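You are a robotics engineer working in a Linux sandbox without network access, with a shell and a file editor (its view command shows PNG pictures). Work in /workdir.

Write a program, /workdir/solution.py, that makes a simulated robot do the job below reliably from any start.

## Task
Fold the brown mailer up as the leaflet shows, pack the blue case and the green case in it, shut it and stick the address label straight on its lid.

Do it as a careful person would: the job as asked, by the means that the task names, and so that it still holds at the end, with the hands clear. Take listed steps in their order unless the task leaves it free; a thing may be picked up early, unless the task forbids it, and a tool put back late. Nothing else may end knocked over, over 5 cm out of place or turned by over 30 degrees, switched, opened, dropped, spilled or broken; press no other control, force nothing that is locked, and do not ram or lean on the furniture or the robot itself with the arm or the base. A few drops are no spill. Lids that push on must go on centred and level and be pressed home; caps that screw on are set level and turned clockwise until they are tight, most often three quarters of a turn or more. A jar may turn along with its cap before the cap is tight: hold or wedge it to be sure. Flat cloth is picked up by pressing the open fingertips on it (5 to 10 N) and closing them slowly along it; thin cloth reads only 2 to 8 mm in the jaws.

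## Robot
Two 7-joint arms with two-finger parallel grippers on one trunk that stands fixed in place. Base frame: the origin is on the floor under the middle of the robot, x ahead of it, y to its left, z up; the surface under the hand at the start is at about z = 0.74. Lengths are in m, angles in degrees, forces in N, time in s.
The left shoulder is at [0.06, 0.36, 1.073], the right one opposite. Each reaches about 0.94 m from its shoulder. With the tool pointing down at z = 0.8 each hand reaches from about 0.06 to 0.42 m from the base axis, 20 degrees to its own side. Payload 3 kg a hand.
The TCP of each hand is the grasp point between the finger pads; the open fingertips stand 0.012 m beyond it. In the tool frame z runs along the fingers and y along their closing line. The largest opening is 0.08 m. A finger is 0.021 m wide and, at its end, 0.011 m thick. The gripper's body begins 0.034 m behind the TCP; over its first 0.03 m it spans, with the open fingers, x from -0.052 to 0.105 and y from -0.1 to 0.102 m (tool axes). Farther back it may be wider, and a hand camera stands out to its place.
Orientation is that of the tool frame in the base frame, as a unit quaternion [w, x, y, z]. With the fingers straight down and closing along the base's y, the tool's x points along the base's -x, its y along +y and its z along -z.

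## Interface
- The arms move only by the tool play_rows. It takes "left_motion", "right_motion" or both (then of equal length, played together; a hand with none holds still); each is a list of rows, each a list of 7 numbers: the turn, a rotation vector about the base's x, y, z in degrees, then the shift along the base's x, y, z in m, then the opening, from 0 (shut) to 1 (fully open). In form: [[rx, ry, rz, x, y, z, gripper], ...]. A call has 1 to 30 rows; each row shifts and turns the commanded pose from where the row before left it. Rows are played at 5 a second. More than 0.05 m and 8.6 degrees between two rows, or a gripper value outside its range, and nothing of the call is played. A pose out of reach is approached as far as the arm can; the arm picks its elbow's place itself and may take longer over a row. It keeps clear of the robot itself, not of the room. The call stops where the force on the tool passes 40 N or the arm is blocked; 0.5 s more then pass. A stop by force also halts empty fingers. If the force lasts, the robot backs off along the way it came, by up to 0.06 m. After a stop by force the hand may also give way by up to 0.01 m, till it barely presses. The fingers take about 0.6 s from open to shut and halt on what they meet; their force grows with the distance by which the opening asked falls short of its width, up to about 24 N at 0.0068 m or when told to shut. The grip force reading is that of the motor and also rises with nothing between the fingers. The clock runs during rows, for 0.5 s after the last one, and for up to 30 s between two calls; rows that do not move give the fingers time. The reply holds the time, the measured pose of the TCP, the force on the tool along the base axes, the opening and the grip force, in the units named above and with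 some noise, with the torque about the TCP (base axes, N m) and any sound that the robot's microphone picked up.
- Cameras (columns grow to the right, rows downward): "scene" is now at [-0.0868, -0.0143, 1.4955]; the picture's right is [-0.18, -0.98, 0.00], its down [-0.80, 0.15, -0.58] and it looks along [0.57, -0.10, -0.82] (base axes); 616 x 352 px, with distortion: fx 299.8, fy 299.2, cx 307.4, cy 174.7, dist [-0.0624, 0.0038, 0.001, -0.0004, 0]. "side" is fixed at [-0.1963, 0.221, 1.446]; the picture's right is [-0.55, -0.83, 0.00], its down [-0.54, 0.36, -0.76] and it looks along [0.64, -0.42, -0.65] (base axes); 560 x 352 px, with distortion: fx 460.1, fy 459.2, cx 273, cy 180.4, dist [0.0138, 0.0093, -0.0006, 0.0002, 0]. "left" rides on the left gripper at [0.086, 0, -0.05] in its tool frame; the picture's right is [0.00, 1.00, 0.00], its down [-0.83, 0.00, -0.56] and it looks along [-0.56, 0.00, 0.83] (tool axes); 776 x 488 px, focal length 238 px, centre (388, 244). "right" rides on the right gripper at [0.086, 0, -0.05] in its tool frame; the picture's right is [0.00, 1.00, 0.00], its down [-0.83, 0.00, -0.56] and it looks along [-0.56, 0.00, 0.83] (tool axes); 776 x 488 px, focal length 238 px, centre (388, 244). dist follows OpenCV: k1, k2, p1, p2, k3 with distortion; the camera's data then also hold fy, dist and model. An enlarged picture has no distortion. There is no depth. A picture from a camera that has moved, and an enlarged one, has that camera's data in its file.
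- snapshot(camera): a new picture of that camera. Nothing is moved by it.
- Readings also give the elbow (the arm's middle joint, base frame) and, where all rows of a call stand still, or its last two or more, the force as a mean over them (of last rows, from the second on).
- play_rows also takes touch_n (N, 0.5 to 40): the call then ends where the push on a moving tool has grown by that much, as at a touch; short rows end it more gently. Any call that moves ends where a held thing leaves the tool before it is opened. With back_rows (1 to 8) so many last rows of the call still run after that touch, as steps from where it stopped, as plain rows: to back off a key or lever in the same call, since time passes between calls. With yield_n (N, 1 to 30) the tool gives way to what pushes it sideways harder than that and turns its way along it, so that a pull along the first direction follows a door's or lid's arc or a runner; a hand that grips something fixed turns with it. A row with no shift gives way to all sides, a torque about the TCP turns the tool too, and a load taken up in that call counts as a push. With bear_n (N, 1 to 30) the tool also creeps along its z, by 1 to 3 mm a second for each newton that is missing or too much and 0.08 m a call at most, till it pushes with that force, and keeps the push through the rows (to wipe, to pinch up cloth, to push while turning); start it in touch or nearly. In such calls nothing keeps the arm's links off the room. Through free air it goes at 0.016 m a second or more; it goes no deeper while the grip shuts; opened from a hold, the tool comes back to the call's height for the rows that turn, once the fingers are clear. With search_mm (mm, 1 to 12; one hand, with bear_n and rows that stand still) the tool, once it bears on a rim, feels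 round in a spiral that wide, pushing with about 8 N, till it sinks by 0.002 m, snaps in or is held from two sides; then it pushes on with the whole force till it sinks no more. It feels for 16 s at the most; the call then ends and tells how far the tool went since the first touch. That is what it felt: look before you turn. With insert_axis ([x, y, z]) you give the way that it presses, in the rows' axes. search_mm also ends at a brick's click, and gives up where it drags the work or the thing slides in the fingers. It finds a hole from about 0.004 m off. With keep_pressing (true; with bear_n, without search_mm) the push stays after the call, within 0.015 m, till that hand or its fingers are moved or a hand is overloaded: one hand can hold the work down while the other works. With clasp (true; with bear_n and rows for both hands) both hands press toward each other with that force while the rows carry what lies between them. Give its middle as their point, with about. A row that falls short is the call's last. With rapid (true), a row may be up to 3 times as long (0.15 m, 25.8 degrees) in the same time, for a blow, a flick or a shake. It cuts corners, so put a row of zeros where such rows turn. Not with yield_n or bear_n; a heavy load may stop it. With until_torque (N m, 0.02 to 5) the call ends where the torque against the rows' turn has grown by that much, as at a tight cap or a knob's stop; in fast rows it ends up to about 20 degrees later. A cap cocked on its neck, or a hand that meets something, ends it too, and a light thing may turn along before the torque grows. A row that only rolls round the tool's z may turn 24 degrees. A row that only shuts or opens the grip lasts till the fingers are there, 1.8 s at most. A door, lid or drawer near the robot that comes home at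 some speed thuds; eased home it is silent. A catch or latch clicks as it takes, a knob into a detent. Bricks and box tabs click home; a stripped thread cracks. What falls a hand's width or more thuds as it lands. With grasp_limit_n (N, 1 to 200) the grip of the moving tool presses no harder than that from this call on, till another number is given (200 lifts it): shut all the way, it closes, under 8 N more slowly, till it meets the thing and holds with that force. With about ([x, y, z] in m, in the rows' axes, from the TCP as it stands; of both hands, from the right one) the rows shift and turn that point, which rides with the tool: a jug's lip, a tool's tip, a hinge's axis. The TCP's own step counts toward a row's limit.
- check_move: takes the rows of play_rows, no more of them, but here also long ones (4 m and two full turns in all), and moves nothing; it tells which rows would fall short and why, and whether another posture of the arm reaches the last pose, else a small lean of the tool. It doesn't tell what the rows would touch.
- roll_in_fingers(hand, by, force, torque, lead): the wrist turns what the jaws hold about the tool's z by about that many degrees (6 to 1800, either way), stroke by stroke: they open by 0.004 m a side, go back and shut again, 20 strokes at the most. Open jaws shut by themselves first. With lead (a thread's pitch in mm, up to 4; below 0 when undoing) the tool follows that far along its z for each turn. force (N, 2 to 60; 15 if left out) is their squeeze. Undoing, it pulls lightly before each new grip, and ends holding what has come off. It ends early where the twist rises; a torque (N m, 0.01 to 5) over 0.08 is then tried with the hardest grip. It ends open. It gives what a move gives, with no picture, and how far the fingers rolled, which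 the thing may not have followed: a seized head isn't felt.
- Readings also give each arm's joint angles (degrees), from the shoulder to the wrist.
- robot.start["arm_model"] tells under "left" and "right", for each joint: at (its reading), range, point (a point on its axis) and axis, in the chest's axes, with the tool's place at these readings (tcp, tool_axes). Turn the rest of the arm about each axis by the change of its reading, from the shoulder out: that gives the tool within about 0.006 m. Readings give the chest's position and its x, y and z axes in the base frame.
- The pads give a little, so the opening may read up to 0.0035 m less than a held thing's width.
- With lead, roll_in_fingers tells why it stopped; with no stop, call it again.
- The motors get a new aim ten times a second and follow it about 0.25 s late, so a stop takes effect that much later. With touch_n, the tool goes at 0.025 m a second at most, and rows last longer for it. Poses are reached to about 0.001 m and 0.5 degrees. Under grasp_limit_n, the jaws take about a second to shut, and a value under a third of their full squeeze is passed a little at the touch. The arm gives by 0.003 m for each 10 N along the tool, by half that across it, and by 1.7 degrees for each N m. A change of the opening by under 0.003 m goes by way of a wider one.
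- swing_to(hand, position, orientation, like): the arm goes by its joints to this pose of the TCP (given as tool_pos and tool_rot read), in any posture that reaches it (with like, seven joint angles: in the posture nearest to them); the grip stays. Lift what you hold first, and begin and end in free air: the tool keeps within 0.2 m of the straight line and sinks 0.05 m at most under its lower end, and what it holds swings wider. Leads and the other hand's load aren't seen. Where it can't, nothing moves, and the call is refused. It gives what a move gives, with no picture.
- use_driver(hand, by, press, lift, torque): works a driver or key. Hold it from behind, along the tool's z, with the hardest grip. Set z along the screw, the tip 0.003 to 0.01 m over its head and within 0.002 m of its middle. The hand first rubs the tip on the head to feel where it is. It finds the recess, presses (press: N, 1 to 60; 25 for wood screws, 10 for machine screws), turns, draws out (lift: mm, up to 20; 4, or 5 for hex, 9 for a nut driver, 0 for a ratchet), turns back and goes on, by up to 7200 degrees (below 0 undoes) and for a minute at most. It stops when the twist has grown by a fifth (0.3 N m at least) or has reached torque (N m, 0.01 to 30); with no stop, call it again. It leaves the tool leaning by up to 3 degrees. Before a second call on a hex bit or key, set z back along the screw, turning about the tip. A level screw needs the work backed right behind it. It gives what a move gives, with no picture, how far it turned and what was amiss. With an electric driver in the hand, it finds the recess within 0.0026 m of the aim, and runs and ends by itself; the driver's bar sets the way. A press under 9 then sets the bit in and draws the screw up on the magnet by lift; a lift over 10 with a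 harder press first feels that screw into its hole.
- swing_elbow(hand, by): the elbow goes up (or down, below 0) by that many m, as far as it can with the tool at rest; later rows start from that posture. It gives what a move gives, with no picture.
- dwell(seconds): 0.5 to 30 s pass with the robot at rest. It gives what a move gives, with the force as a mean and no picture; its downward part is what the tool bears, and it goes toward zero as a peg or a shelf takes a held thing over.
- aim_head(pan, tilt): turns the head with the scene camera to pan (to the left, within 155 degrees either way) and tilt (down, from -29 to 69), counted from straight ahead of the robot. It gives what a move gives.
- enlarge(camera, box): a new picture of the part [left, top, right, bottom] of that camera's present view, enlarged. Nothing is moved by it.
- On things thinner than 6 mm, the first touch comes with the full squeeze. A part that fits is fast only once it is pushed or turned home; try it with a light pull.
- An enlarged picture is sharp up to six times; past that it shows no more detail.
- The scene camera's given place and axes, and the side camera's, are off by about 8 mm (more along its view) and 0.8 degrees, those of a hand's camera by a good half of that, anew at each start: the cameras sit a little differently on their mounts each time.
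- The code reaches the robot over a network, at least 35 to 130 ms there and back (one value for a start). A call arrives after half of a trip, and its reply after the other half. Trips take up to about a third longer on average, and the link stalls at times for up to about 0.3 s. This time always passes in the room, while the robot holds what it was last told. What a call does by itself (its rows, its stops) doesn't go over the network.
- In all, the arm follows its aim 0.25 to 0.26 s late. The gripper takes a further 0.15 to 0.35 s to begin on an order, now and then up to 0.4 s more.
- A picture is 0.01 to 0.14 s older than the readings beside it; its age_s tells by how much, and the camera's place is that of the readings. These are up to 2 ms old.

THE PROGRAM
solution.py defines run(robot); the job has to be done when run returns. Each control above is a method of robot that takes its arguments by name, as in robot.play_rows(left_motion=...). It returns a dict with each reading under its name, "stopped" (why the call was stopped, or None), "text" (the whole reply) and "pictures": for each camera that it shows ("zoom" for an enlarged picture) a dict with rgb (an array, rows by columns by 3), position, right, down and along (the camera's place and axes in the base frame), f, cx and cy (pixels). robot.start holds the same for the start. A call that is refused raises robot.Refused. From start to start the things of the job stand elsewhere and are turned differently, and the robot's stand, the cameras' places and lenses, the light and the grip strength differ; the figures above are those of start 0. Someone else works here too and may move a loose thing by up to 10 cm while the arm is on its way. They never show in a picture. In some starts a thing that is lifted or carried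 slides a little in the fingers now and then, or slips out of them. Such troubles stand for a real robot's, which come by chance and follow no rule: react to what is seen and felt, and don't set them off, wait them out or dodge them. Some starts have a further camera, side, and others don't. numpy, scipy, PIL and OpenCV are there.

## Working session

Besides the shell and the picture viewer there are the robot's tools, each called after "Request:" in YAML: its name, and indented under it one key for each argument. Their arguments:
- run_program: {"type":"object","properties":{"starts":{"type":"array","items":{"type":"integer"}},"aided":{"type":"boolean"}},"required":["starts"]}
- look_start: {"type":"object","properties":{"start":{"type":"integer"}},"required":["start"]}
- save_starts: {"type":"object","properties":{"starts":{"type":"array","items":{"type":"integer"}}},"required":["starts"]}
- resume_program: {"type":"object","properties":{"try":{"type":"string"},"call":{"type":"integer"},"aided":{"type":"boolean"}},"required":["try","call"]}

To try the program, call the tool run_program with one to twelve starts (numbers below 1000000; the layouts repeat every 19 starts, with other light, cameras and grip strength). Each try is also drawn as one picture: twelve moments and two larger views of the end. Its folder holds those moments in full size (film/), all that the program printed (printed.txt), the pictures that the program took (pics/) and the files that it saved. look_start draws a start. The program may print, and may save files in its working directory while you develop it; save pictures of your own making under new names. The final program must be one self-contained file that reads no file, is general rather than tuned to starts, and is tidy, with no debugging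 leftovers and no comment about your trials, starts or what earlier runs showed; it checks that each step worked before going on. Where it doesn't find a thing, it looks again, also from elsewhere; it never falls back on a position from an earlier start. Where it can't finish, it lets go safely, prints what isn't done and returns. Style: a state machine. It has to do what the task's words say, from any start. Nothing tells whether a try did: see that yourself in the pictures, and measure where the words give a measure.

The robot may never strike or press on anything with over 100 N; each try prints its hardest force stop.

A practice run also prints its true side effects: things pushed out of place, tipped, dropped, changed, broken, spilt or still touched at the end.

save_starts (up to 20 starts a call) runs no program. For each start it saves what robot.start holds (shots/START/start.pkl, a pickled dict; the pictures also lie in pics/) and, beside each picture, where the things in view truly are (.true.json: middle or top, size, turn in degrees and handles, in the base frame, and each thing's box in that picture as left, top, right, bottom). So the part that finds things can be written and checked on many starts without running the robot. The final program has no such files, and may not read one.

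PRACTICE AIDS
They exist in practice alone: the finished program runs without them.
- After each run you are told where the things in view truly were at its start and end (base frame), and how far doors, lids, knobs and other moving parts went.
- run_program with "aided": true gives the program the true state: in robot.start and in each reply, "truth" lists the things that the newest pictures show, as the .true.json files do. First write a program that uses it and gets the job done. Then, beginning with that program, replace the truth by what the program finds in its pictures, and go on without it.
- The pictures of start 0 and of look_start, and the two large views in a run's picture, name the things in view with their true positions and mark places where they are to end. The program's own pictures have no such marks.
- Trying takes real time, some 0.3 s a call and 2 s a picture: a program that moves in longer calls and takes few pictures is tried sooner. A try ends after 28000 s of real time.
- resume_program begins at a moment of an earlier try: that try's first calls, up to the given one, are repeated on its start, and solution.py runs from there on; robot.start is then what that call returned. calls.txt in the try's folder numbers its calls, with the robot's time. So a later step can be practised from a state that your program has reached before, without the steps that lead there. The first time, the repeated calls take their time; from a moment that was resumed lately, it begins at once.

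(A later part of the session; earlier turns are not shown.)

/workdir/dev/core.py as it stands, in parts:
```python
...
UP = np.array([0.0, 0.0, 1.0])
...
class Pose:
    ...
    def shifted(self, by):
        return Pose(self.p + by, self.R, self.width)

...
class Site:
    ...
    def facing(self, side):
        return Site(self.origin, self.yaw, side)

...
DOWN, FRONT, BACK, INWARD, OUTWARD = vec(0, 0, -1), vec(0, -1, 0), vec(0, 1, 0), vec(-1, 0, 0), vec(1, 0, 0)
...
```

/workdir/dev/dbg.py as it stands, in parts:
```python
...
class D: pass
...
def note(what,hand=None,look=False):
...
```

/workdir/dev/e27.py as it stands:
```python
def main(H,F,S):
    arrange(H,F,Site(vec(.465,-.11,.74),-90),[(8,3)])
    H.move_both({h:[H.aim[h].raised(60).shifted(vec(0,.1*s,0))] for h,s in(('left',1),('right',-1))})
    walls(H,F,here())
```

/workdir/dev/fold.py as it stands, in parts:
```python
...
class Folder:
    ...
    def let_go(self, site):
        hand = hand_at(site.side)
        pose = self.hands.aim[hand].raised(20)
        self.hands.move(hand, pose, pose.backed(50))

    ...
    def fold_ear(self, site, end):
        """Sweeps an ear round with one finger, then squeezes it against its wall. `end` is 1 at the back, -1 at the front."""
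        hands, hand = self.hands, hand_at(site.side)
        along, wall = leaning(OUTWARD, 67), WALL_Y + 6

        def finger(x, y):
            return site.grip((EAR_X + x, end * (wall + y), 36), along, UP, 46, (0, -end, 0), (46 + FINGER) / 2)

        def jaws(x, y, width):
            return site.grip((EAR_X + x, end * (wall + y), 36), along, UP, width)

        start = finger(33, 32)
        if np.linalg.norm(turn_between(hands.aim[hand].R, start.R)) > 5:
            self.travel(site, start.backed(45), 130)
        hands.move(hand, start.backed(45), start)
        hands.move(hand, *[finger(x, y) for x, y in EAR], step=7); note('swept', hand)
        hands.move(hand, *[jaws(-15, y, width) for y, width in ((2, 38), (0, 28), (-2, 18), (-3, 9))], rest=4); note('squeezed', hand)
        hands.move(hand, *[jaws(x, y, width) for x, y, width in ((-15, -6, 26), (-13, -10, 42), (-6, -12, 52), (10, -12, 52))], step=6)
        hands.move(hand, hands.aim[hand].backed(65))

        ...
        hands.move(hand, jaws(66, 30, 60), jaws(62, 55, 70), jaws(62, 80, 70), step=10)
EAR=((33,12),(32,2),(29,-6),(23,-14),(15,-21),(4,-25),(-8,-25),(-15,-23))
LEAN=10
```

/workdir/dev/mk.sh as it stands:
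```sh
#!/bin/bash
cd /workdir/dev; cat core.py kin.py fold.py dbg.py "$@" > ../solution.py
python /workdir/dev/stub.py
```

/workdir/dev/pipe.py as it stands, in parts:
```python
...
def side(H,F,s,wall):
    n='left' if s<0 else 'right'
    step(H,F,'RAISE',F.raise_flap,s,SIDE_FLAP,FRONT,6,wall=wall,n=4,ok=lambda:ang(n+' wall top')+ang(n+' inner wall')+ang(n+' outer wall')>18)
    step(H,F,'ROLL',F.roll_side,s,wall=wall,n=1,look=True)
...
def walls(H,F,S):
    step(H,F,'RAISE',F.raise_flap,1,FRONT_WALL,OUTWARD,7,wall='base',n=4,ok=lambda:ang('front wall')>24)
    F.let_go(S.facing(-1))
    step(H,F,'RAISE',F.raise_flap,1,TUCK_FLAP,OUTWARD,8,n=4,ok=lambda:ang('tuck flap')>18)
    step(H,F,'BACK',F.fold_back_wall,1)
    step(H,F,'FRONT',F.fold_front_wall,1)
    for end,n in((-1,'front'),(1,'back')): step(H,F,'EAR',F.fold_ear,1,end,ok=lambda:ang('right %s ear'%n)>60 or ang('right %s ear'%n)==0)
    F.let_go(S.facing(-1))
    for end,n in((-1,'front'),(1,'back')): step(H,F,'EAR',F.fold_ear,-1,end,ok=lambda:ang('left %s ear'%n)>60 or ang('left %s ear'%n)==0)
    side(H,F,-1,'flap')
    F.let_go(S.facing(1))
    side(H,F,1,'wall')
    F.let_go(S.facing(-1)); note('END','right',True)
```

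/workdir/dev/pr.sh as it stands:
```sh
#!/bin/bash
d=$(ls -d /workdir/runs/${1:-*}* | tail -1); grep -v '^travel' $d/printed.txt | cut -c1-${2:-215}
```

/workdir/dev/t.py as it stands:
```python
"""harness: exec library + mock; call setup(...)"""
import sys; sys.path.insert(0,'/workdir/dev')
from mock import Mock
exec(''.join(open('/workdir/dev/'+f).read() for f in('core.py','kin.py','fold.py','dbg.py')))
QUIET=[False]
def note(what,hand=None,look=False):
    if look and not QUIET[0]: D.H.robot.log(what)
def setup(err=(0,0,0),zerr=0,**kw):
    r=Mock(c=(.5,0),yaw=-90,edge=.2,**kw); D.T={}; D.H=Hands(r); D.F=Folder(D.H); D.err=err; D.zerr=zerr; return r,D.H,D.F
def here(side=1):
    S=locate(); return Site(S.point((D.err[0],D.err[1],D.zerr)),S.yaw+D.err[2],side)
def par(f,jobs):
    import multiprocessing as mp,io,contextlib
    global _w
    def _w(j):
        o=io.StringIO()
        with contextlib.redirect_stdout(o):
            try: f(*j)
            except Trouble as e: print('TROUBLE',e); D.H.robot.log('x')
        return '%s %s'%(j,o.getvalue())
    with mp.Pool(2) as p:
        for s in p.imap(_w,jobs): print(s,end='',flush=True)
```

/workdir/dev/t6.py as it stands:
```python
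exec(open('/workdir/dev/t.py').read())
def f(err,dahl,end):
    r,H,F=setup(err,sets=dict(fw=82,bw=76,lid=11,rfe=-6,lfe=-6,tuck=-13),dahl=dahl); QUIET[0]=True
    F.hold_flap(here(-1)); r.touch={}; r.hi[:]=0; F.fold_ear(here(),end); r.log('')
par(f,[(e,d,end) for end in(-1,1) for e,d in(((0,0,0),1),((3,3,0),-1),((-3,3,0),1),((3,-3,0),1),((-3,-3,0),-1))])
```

```bash
cd /workdir/dev; ./pr.sh "" 190 | head -70
```

```text
dragged  t=19 r p[ -4.3 -25.6  15.1] e[-1.9  0.7  2.3] F[-0.6  2.3  7.8] T[ 3.9  5.1 -1. ] w0.0 
DRAG 8 3 hand [-82.8  24.3   0. ] 0 card [-60.9  23.5   0. ] 1.0149195350390698 t 19.8
dragged  t=35 l p[-90.5  -7.7  15.5] e[-0.   0.9  2.6] F[-2.2  3.1  8.5] T[3.7 1.9 4. ] w0.0 
dragged  t=35 r p[104.4  67.1  14.4] e[-0.5 -1.5  1.9] F[ 0.9 -2.2  6.4] T[-3.1  0.3  3. ] w0.0 
DRAG 8 3 hand [-1.7 -7.   0. ] 17.24359856136679 card [-2.2 -6.6  0. ] 14.203079458905563 t 35.7
hold     t=50 l p[-75.9  49.7  17.8] e[ 0.1 -0.3  8. ] F[-3.1 -6.  26.7] T[-15.7  12.4   7. ] w75.0 
met      t=65 r p[ 59.2 -73.8  11.4] e[-0.8 -2.2 -0.4] F[ 2.9 -7.4  6.6] T[ 8.  -1.2  0. ] w59.8 
lifted   t=67 r p[ 60.8 -69.5  26.6] e[ 0.8 -1.8 -1.2] F[ 1.4 -6.  -0.7] T[-3.  -0.9  8. ] w60.7  | lbe=3 fw=6 low=3 llw=2 @[1. 3. 6.] 1 3
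86       t=72 r p[ 59.3 -18.3  65.7] e[-0.7 -0.9 -1. ] F[-0.9 -3.6  1.1] T[-2.9  6.1  4. ] w60.3  | lbe=2 fw=79 llw=1 lfe=1 @[2. 8. 2.] 3 0
RAISE    t=73 r p[ 60.3 -51.9  81. ] e[ 0.3  0.8 -1.5] F[-1.3  0.4  0. ] T[-2. -1.  0.] w59.8  | lbe=2 fw=38 llw=1 lfe=1 @[2. 8. 2.] 3 0
hold     t=86 l p[-144.8   -0.4   17.9] e[-0.8 -0.4  7.1] F[ 0.1 -1.6 23.7] T[-16.6   7.1   3. ] w63.6 
met      t=102 r p[  9.1 214.6  13.2] e[1.1 1.5 0.2] F[0.  5.  2.9] T[19.8 -3.3 -1. ] w60.4 
lifted   t=105 r p[ 10.  210.4  27. ] e[ 2.   2.4 -0. ] F[3.8 7.9 0.4] T[  9.8  -3.7 -16. ] w60.8  | lid=2 lfe=1 lbe=1 llw=1 bw=2 fw=38 @[-0. -2.  2.] -1 0
86       t=108 r p[  8.  165.2  60.8] e[ 0.  -0.4  0.1] F[-0.3  3.6  2.3] T[ 8.2  2.5 -4. ] w60.4  | liw=1 tuck=79 lfe=1 lbe=1 llw=1 @[-1. -7.  2.] -2 0
RAISE    t=110 r p[ 10.2 195.8  78.2] e[ 2.2 -1.4  0.4] F[ 0.1 -0.3  0.2] T[1.1 0.9 2. ] w60.0  | liw=1 tuck=38 lfe=1 lbe=1 llw=1 fw=38 @[-0. -6.  2.] -2 0
pad      t=116 r p[  9.2 210.8  17.2] e[-0.9  0.8 -0.1] F[0.5 0.1 0.5] T[1.1 3.  1. ] w60.0 
60       t=119 r p[  9.7 186.3  38. ] e[-0.4  0.7 -1.3] F[1.2 2.8 2.3] T[3.  0.9 0. ] w60.0 
pinch    t=123 r p[  9.4 189.9  43.3] e[-0.7 -1.3  1.2] F[0.6 2.1 2.5] T[ 3.7 -9.1 15. ] w2.4  | tuck=90 liw=1 lfe=1 lbe=1 llw=1 @[0. 0. 2.] 0 0
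90       t=127 r p[ 10.1  42.2 189.1] e[-0.  -1.8  1.9] F[2.6 0.9 3.3] T[13.  -0.5  2. ] w2.4 
over     t=131 r p[ 10.6 -96.4  96.7] e[0.6 0.7 1.8] F[0.3 5.4 2.1] T[ 33.4   9.8 -14. ] w2.4 
BACK     t=137 r p[ 11.2  59.2 229.9] e[ 1.1 -0.4 -0.5] F[-0.4  0.7 -0.9] T[-2.   0.1  3. ] w40.2  | liw=1 tuck=-8 lbe=-1 lfe=1 lid=12 bw=72 fw=38 @[0. 1. 2.] 0 0
90       t=148 r p[ 34.2 -60.   55.5] e[ 2.2 -2.3  0.1] F[ 0.  -2.8 -1. ] T[-4.  -0.9  7. ] w10.3 
over     t=150 r p[ 31.7 -23.7  38.5] e[-0.3 -0.1  3.7] F[-0.1 -4.3  9.3] T[ 7.1  1.8 -2. ] w10.0 
15N      t=152 r p[ 33.1 -22.9  37.8] e[1.1 0.7 3.7] F[ 0.1 -0.4 12.4] T[13.1  1.5  1. ] w10.1 
26N      t=154 r p[ 32.3 -21.   34.3] e[0.3 2.6 6.7] F[ 2.3  1.7 22.4] T[29.2  6.  -3. ] w10.1  | fw=147 liw=1 lfe=-21 rfe=-21 lbe=-1 bw=72 rbe=-1 @[0. 4. 1.] 1 0
FRONT    t=156 r p[ 32.6 -72.8  73.9] e[ 0.6 -0.5 -4. ] F[-0.  -0.2 -0.1] T[-2.9  3.1  2. ] w10.1  | liw=1 fw=82 lfe=-7 lbe=-1 rfe=-7 bw=72 lid=11 @[0. 3. 2.] 1 0
STRAIGHT right 0
swept    t=168 r p[ 90.5 -53.9  43.2] e[14.4  3.2  2.5] F[26.9 -2.3  8.3] T[ 35.1  19.2 -83. ] w45.7 
squeezed t=171 r p[ 76.  -48.8  40.7] e[-0.  -0.2  0. ] F[0.1 0.6 0. ] T[ 7.2  3.6 -2. ] w5.2 
EAR      t=174 r p[159.1 -39.   65.3] e[-1.7  0.6 -0.8] F[ 0.6 -0.1 -0.3] T[ 0.9 -1.1  3. ] w52.0  | liw=1 lfe=-7 lbe=-1 rfe=90 rbe=-1 @[-5.  0.  2.] -0 0
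swept    t=180 r p[76.8 58.  41.8] e[0.8 0.9 1.1] F[ 2.1 -0.2  0.9] T[ 0.2  4.  11. ] w45.9 
squeezed t=183 r p[76.5 49.4 40.9] e[0.5 0.8 0.2] F[3.1 0.8 1. ] T[-1.7  6.1  1. ] w9.3 
EAR      t=186 r p[160.1  40.6  67.1] e[-0.8  1.   1. ] F[ 0.3 -0.1 -0.9] T[0. 0. 1.] w51.7  | liw=1 lfe=-7 riw=1 rlw=2 rbe=89 rfe=90 @[-1.  1.  2.] 0 0
hold     t=202 r p[144.8  -0.3  17.3] e[ 0.8 -0.3  7.7] F[-2.  -5.6 25.8] T[-3.4 -7.8 -7. ] w63.9 
swept    t=214 l p[-77.  -57.1  41.7] e[-0.9 -0.   1. ] F[-0.4 -0.6  0.3] T[ 3.8 -4.2  5. ] w45.4 
squeezed t=217 l p[-76.9 -49.8  40.6] e[-0.8 -1.2 -0.1] F[-2.2 -0.4  1. ] T[0.1 1.  2. ] w9.4 
EAR      t=220 l p[-161.3  -39.4   66.7] e[-0.4  0.2  0.6] F[-0.4 -0.4 -1.3] T[-2.1 -0.9  1. ] w52.6  | riw=2 rfe=90 liw=1 rbe=89 lfe=91 lbe=-1 rlw=1 @[-0. -1.  2.] 1 0
swept    t=226 l p[-76.1  55.9  40.7] e[-0.1 -1.2  0. ] F[-2.   0.6  0.8] T[-2.3 -4.9 -3. ] w46.6 
squeezed t=229 l p[-77.2  47.4  41.5] e[-1.1 -1.2  0.8] F[-2.   1.2  0. ] T[-2.4 -5.9 -2. ] w9.5 
EAR      t=232 l p[-160.2   37.8   65.3] e[ 0.6 -1.8 -0.8] F[-0.3  0.1  0.6] T[-1.1 -0.9  3. ] w52.0  | riw=2 liw=1 rfe=90 rbe=89 llw=2 lbe=86 lfe=91 @[0. 1. 2.] -1 0
met      t=249 l p[-176.1  -20.4   15.1] e[-1.8 -0.4  1.7] F[-6.  -1.2  6. ] T[-6.  17.4  3. ] w60.8 
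lifted   t=251 l p[-173.1  -20.1   28.7] e[-1.8 -0.1 -1.2] F[-6.1  0.2 -0.5] T[-4.7  5.3 -1. ] w60.8  | riw=2 row=4 low=-2 rfe=90 rbe=89 lfe=99 lbe=86 rlw=1 @[0. 0. 8.] -0 4
86       t=255 l p[-118.2  -18.8   70.4] e[0.2 1.2 0.2] F[-2.2 -0.5  0.9] T[-2.8  4.2  1. ] w60.2  | liw=-72 riw=1 lwt=-14 low=80 lfe=91 rfe=90 rbe=89 lbe=86 llw=1 @[3. 1. 2.] -0 0
RAISE    t=257 l p[-154.8  -19.9   85.2] e[-0.3  0.1 -0.5] F[ 0.1 -0.5 -0.1] T[-4.   0.2  1. ] w60.3  | riw=1 liw=-33 lwt=-2 rfe=90 rbe=89 low=37 lfe=91 lbe=86 llw=1 @[3. 1. 2.] -0 0
met      t=271 l p[-176.4  -20.1   14.8] e[-1.1 -0.1  2.1] F[-3.7  0.5  4.2] T[ 0.3  6.  -1. ] w60.6 
lifted   t=273 l p[-171.6  -21.1   28. ] e[-1.7 -1.1 -1.2] F[-5.8 -0.4  1. ] T[-0.9  1.1 -2. ] w60.4  | liw=-20 riw=1 low=16 rfe=90 rbe=89 lfe=91 lbe=86 rlw=1 @[0. 0. 2.] -0 0
86       t=278 l p[-119.9  -21.2   70.5] e[-0.6 -1.2  0.9] F[-2.2 -0.4  0.4] T[-0.7  6.   4. ] w60.2  | liw=-79 lwt=-12 riw=1 low=82 lfe=91 rfe=90 rbe=89 lbe=86 llw=1 @[0. 0. 2.] -0 0
RAISE    t=279 l p[-156.5  -20.4   85. ] e[-1.  -0.4 -0. ] F[-0.3  0.1  0.3] T[-4.   0.2 -2. ] w60.3  | riw=1 liw=-37 lwt=-2 rfe=90 rbe=89 low=38 lfe=91 lbe=86 llw=1 @[0. 0. 2.] -0 0
met      t=293 l p[-175.4  -20.6   13.9] e[-1.2 -0.6 -0.6] F[-3.9 -1.   5. ] T[-1.9  1.1 -6. ] w60.6 
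lifted   t=296 l p[-171.2  -22.1   29.4] e[-1.7 -2.1 -1.7] F[-5.5  1.5  1.5] T[-1.   0.1  1. ] w60.9  | liw=-20 riw=1 low=16 rbe=89 rfe=90 lfe=91 lbe=86 rlw=1 @[0. 0. 2.] -0 0
86       t=300 l p[-119.1  -19.7   71. ] e[-0.9  0.3 -0.4] F[-1.9 -0.8  0.6] T[-1.4 11.1  3. ] w60.4  | liw=-79 riw=1 lwt=-11 low=83 lfe=91 rbe=89 rfe=90 lbe=86 llw=1 @[0. 0. 2.] -0 0
RAISE    t=301 l p[-156.5  -20.5   84.6] e[-2.1 -0.5 -2.3] F[ 0.3 -1.2 -0.8] T[ 3.8 -3.2 -1. ] w60.0  | riw=1 liw=-38 lwt=-3 rbe=89 rfe=90 low=38 lfe=91 lbe=86 llw=1 @[-1.  0.  2.] -0 0
met      t=316 l p[-176.2  -19.5   14.4] e[-1.   0.5  1. ] F[-3.4 -1.   4.1] T[ 0.2  4.  -3. ] w60.3 
lifted   t=319 l p[-171.   -21.1   30.7] e[-0.8 -1.1  0.8] F[-2.7 -1.3  1. ] T[ 5.2  2.7 -1. ] w60.7  | liw=-19 riw=1 low=16 rbe=89 rfe=90 lfe=91 lbe=86 rlw=1 @[0. 0. 2.] -0 0
86       t=323 l p[-120.   -20.    69.4] e[-0.9  0.  -0.9] F[-1.6 -0.2  1.2] T[ 2.3  5.9 -3. ] w60.3  | liw=-79 lwt=-11 riw=1 low=81 lfe=91 rbe=89 rfe=90 lbe=86 llw=1 @[0. 0. 2.] -0 0
RAISE    t=324 l p[-155.3  -17.9   85.7] e[ 0.1  2.1 -0. ] F[ 0.4  0.6 -0.5] T[-2.9  1.2  4. ] w60.2  | riw=1 liw=-36 lwt=-2 rbe=89 rfe=90 low=37 lfe=91 lbe=86 llw=1 @[0. 1. 2.] -0 0
TROUBLE RAISE failed ["left joints allow a turn about the tool's z of: [290.0, -120.0]"]
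trouble  t=324 l p[-155.3  -17.9   85.7] e[ 0.1  2.1 -0. ] F[ 0.4  0.6 -0.5] T[-2.9  1.2  4. ] w60.2 
trouble  t=324 r p[145.6   1.7  17.4] e[3.7 3.2 7.8] F[ 4.7  0.5 22.2] T[-19.6 -11.  -14. ] w63.9  | riw=1 liw=-36 lwt=-2 rbe=89 rfe=90 low=37 lfe=91 lbe=86 llw=1 @[0. 1. 2.] -0 0
```

```bash
cd /workdir/dev
grep -n -E ' 2(29|3[0-9])\.' ../runs/048*/calls.txt
python - <<'E'
s=open('fold.py').read()
s=s.replace("EAR=((33,12),(32,2),(29,-6),(23,-14),(15,-21),(4,-25),(-8,-25),(-15,-23))","EAR=((33,12),(32,2),(29,-6),(23,-13),(15,-18),(6,-19),(-4,-18),(-15,-15))")
s=s.replace("((2, 38), (0, 28), (-2, 18), (-3, 9))","((6, 32), (1, 22), (-2, 14), (-3, 9))")
open('fold.py','w').write(s)
s=open('pipe.py').read()
s=s.replace("SIDE_FLAP,FRONT,6,wall=wall,n=4","SIDE_FLAP,FRONT,4,wall=wall,n=3").replace("TUCK_FLAP,OUTWARD,8","TUCK_FLAP,OUTWARD,7")
open('pipe.py','w').write(s)
open('e28.py','w').write('''def main(H,F,S):
    D.held=('right','flap'); H.aim['right']=H.aim['right'].shifted(-UP*.007)
    side(H,F,-1,'flap')
    F.let_go(S.facing(1))
    side(H,F,1,'wall')
    F.let_go(S.facing(-1)); note('END','right',True)
''')
E
python t6.py; ./mk.sh pipe.py e28.py
```

```text
159:159 230.8 s play_rows
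160:160 231.8 s play_rows
161:161 232.0 s snapshot
162:162 232.1 s snapshot
163:163 232.3 s snapshot
164:164 233.9 s play_rows
165:165 237.4 s swing_to
166:166 238.6 s play_rows
((0, 0, 0), 1, -1)            t=21 fw=79 bw=73 lid=11 tuck=-13(0) rfe=88(158) lfe=-6(0) | at -0.8 0.4 z0.0 yaw-0.3 tilt0  | Lfin-lwt:12 Rfin-rfe:4 Rpad-rfe:6 Rpad-fw:7 Rbod-rbe:0
((3, 3, 0), -1, -1)            t=21 fw=81 bw=70 lid=9 tuck=-11(0) rfe=86(151) lfe=-4 | at -2.2 0.4 z0.0 yaw-0.1 tilt0  | Lfin-lwt:12 Rfin-rfe:3 Rpad-rfe:5 Rpad-fw:7
((-3, 3, 0), 1, -1)            t=21 fw=80(86) bw=71 lid=11 tuck=-13(0) rfe=90(161) lfe=-6(0) lwt=-2 liw=2 | at -0.5 0.3 z0.1 yaw-0.2 tilt0  | Lfin-lwt:2 Lfin-liw:10 Rfin-rfe:4 Rpad-rfe:5 Rpad-fw:5 Rbod-rbe:0
((3, -3, 0), 1, -1)            t=21 fw=77(85) bw=74 lid=11 tuck=-13(0) rfe=86(152) lfe=-6(0) | at -0.9 0.6 z0.0 yaw-0.4 tilt0  | Lfin-lwt:12 Rfin-rfe:5 Rpad-rfe:7 Rpad-fw:9
((-3, -3, 0), -1, -1)            t=21 fw=78 bw=70 lid=9 tuck=-11(0) rfe=90(163) lfe=-4 lwt=-2 liw=2 | at -3.2 0.4 z0.1 yaw-0.5 tilt0  | Lfin-lwt:3 Lfin-liw:10 Rfin-rfe:5 Rpad-rfe:7 Rpad-fw:5 Rbod-rbe:0
((0, 0, 0), 1, 1)            t=21 fw=79 bw=75(83) lid=10 tuck=-13(0) rfe=-6 rbe=90(158) lfe=-6(0) | at 0.8 0.5 z0.0 yaw0.3 tilt0  | Lfin-lwt:13 Rfin-rbe:4 Rpad-rbe:7 Rbod-rw:0 Rpad-bw:9 Rbod-rfe:0
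((3, 3, 0), -1, 1)            t=21 fw=76 bw=74 lid=9 tuck=-11(0) rfe=-4 rbe=87(154) lfe=-4 | at -1.4 0.4 z0.0 yaw0.2 tilt0  | Lfin-lwt:12 Rfin-rbe:3 Rpad-rbe:7 Rpad-bw:10
((-3, 3, 0), 1, 1)            t=21 fw=79 bw=74(82) lid=10 tuck=-13(0) rfe=-6 rbe=92(162) rw=0(12) lfe=-6(0) lwt=-2 liw=2 | at 1.4 0.5 z0.0 yaw0.5 tilt0  | Lfin-lwt:4 Lfin-liw:10 Rfin-rbe:5 Rpad-rbe:9 Rbod-rw:2 Rpad-bw:8 Rbod-rfe:0
((3, -3, 0), 1, 1)            t=21 fw=79 bw=75(85) lid=10 tuck=-13(0) rfe=-6 rbe=86(152) lfe=-6(0) | at 0.0 0.3 z0.0 yaw0.0 tilt0  | Lfin-lwt:12 Rfin-rbe:3 Rpad-rbe:7 Rpad-bw:10 Rbod-rfe:0
((-3, -3, 0), -1, 1)            t=21 fw=76 bw=75(86) lid=9 tuck=-11(0) rfe=-6 rbe=89(161) rw=0(11) lfe=-4 lwt=-2 liw=2 | at -1.6 0.4 z0.0 yaw0.1 tilt0  | Lfin-lwt:2 Lfin-liw:10 Rfin-rbe:4 Rpad-rbe:6 Rbod-rw:3 Rpad-bw:9 Rbod-rfe:1
stub ok 80 []
```

```bash
cd /workdir; ls; ls runs | tail -5
```

```text
dev
pics
runs
shots
solution.py
start0
044_start8
045_start8
046_start8
047_start3
048_start8
```

```bash
cd /workdir/dev; wc -l *.py; cat core.py
```

```text
    12 c1.py
    29 clear.py
   239 core.py
    62 dbg.py
    15 e1.py
    56 e10.py
    21 e11.py
    23 e12.py
    13 e13.py
    27 e14.py
    18 e15.py
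    10 e16.py
     7 e17.py
    18 e18.py
    19 e19.py
    11 e2.py
    24 e20.py
    16 e21.py
    13 e22.py
    33 e23.py
    25 e24.py
    44 e25.py
     5 e26.py
     4 e27.py
     6 e28.py
    22 e3.py
    21 e4.py
    23 e5.py
    21 e6.py
    48 e7.py
    34 e8.py
    40 e9.py
   233 fold.py
   206 fold_old.py
   210 fold_v2.py
   290 fold_v3.py
     8 g.py
    66 kin.py
    15 lay.py
    90 lib.py
     7 m.py
   177 mock.py
    16 mont.py
    20 ortho.py
    48 pipe.py
    23 stub.py
    22 t.py
    11 t1.py
     6 t10.py
     6 t11.py
    18 t2.py
    17 t3.py
    22 t4.py
    11 t5.py
     5 t6.py
    16 t7.py
     6 t8.py
    12 t9.py
  2520 total
import re
from dataclasses import dataclass

import cv2
import numpy as np
from scipy.optimize import least_squares
from scipy.spatial.transform import Rotation

MM = 1e-3
UP = np.array([0.0, 0.0, 1.0])
HANDS = ("left", "right")
FULL_OPENING = 80.0
TIP = 12.0      # mm from the TCP to the fingertips
GIVE = 0.3      # mm by which the arm gives for each newton along the tool
FINGER = 11.0   # mm, thickness of a fingertip


class Trouble(Exception):
    """A step did not go as it should."""


# ---------------------------------------------------------------- geometry

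def vec(*values):
    return np.array(values, float)


def unit(v):
    return np.asarray(v, float) / np.linalg.norm(v)


def cos(degrees):
    return np.cos(np.radians(degrees))


def sin(degrees):
    return np.sin(np.radians(degrees))


def wrap(degrees, period=360):
    return (degrees + period / 2) % period - period / 2


def turn(axis, degrees):
    return Rotation.from_rotvec(unit(axis) * degrees, degrees=True).as_matrix()


def turn_between(start, end):
    return Rotation.from_matrix(end @ start.T).as_rotvec(degrees=True)


@dataclass
class Pose:
    """A hand: its TCP (m), its axes and its opening (mm)."""
    p: np.ndarray
    R: np.ndarray
    width: float

    def shifted(self, by):
        return Pose(self.p + by, self.R, self.width)

    def raised(self, mm):
        return self.shifted(UP * mm * MM)

    def backed(self, mm):
        return self.shifted(-self.R[:, 2] * mm * MM)

    def opened(self, width):
        return Pose(self.p, self.R, width)

    def turned(self, axis, degrees, about):
        R = turn(axis, degrees)
        return Pose(about + R @ (self.p - about), R @ self.R, self.width)


@dataclass
class Site:
    """Axes on the table, in mm. With side = -1, x is mirrored, so one path serves both ends of the mailer."""
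    origin: np.ndarray
    yaw: float
    side: int = 1

    def facing(self, side):
        return Site(self.origin, self.yaw, side)

    def vector(self, v):
        return turn(UP, self.yaw) @ (np.asarray(v, float) * [self.side, 1, 1])

    def point(self, at):
        return self.origin + self.vector(at) * MM

    def components(self, v):
        return (turn(UP, self.yaw).T @ v) * [self.side, 1, 1]

    def local(self, p):
        return self.components(p - self.origin) / MM

    def grip(self, at, along, camera, width, toward=None, by=0.0):
        """The pose with the fingers along `along` and the fingertips' middle at `at`.

        With `toward`, it is the point `by` mm to that side on the closing line that lies at `at`.
        """
        z = unit(self.vector(along))
        y = unit(np.cross(z, self.vector(camera)))
        p = self.point(at) - z * TIP * MM
        if toward is not None:
            p = p - y * np.sign(y @ self.vector(toward)) * by * MM
        return Pose(p, np.column_stack([np.cross(y, z), y, z]), width)


DOWN, FRONT, BACK, INWARD, OUTWARD = vec(0, 0, -1), vec(0, -1, 0), vec(0, 1, 0), vec(-1, 0, 0), vec(1, 0, 0)


def leaning(toward, degrees):
    """The fingers' direction for a hand that leans over to that side."""
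    return DOWN * cos(degrees) - unit(toward) * sin(degrees)


def hand_at(side):
    return "right" if side > 0 else "left"


# ---------------------------------------------------------------- motion

class Hands:
    """Plays paths of poses and keeps track of what each hand was last told."""

    def __init__(self, robot):
        self.robot = robot
        self.reply = robot.start if "left_tool_pos" in robot.start else robot.dwell(seconds=0.5)
        self.aim = {hand: self.measured(hand) for hand in HANDS}
        self.arms = {hand: Arm(hand, robot.start["arm_model"][hand], self.reply) for hand in HANDS}
        self.heard = ""

    def measured(self, hand):
        w, x, y, z = self.reply[hand + "_tool_rot"]
        return Pose(np.array(self.reply[hand + "_tool_pos"]), Rotation.from_quat([x, y, z, w]).as_matrix(),
                    self.width(hand))

    def width(self, hand):
        return float(np.clip(self.reply[hand + "_gripper_width"] / MM, 0, FULL_OPENING))

    def force(self, hand):
        return np.array(self.reply[hand + "_force"])

    def torque(self, hand):
        return np.array(self.reply[hand + "_ft_torque"])

    def joints(self, hand):
        return np.radians(self.reply[hand + "_joint angles"])

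    def take_over(self, hand):
        self.aim[hand] = self.measured(hand).opened(self.aim[hand].width)

    def steps(self, paths, step, swing):
        """Cuts the hands' paths into equally many steps of at most `step` mm and `swing` degrees."""
        poses = {hand: [self.aim[hand]] for hand in paths}
        for goals in zip(*paths.values()):
            legs = [(done, done[-1], goal, turn_between(done[-1].R, goal.R)) for done, goal in zip(poses.values(), goals)]
            size = max(max(np.linalg.norm(goal.p - last.p) / MM / step, np.linalg.norm(spin) / swing) for _, last, goal, spin in legs)
            count = max(1, int(np.ceil(size - 1e-6)))
            for done, last, goal, spin in legs:
                done += [Pose(last.p + (goal.p - last.p) * part, Rotation.from_rotvec(spin * part, degrees=True).as_matrix() @ last.R, goal.width)
                         for part in np.arange(1, count + 1) / count]
        return poses

    def play(self, paths, step=45, swing=8, rest=0, patience=4, **options):
        """Plays the hands' paths together. Returns why they were stopped, or None.

        Card that shifts in the fingers stops a call as if it had been dropped; `patience` is how often to go on then.
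        """
        poses = {hand: path + path[-1:] * rest for hand, path in self.steps(paths, step, swing).items()}
        for first in range(0, len(next(iter(poses.values()))) - 1, 30):
            parts = {hand: path[first:first + 31] for hand, path in poses.items()}
            rows = {hand + "_motion": [np.r_[turn_between(a.R, b.R), b.p - a.p, np.clip(b.width / FULL_OPENING, 0, 1)].tolist()
                                       for a, b in zip(part, part[1:])] for hand, part in parts.items()}
            self.reply = self.robot.play_rows(**rows, **options)
            self.heard += self.reply["text"]
            for hand, part in parts.items():
                self.aim[hand] = part[-1].shifted(self.aim[hand].p - part[0].p)
            stopped = self.reply["stopped"]
            if stopped or "out of reach" in self.reply["text"]:
                for hand in HANDS:
                    self.take_over(hand)
                row = re.search(r"in row (\d+)", stopped or "")
                if row and "left the tool" in stopped and patience:
                    print('LEFT TOOL row',first+int(row[1]))
                    return self.play({hand: path[first + int(row[1]):] for hand, path in poses.items()}, patience=patience - 1, **options)
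                return stopped or "out of reach"
            for hand in paths if "bear_n" in options else ():
                aim = self.aim[hand]
                axis = vec(*options.get("insert_axis", aim.R[:, 2]))
                crept = (self.measured(hand).p - aim.p - GIVE * MM * self.force(hand)) @ axis
                self.aim[hand] = aim.shifted(axis * crept)
        return None

    def move_both(self, paths, **options):
        """Plays paths that have to run to their end."""
        stopped = self.play(paths, **options)
        if stopped:
            raise Trouble(f"the {' and '.join(paths)} hand was stopped: {stopped}")

    def move(self, hand, *path, **options):
        self.move_both({hand: path}, **options)

    def bear(self, hand, newtons, rest=3, **options):
        self.move(hand, self.aim[hand], rest=rest, bear_n=newtons, **options)

    def swing(self, hand, pose):
        """Goes to a pose by the joints, into a posture with the elbow up."""
        arm, other = self.arms[hand], HANDS[hand == "left"]
        aside = vec(0, 0.07 if hand == "left" else -0.07, 0)
        for steps in range(4):
            goal = pose.shifted(aside * steps)
            cost, angles = arm.posture(goal)
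            if np.isinf(cost):
                raise Trouble(f"the {hand} hand cannot reach its place")

            def clear(start):
                return min(arm.gap(q, self.arms[other], self.joints(other)) for q in np.linspace(start, angles, 12)) > 50 - 8 * steps

            if not clear(angles):
                continue
            if not clear(self.joints(hand)):
                print('STRAIGHT',hand,steps); self.move(hand, Pose(goal.p, self.aim[hand].R, self.aim[hand].width))
            if clear(self.joints(hand)):
                break
        else:
            raise Trouble(f"the {other} arm is in the way")
        steps and print('ASIDE',hand,steps)
        x, y, z, w = Rotation.from_matrix(goal.R).as_quat()
        self.reply = self.robot.swing_to(hand=hand, position=goal.p.tolist(), orientation=[w, x, y, z],
                                         like=np.degrees(angles).tolist())
        self.aim[hand] = goal.opened(self.aim[hand].width)
        if self.reply["stopped"]:
            self.take_over(hand)
            raise Trouble(f"the {hand} hand was stopped: {self.reply['stopped']}")
        if steps:
            self.move(hand, pose)
```

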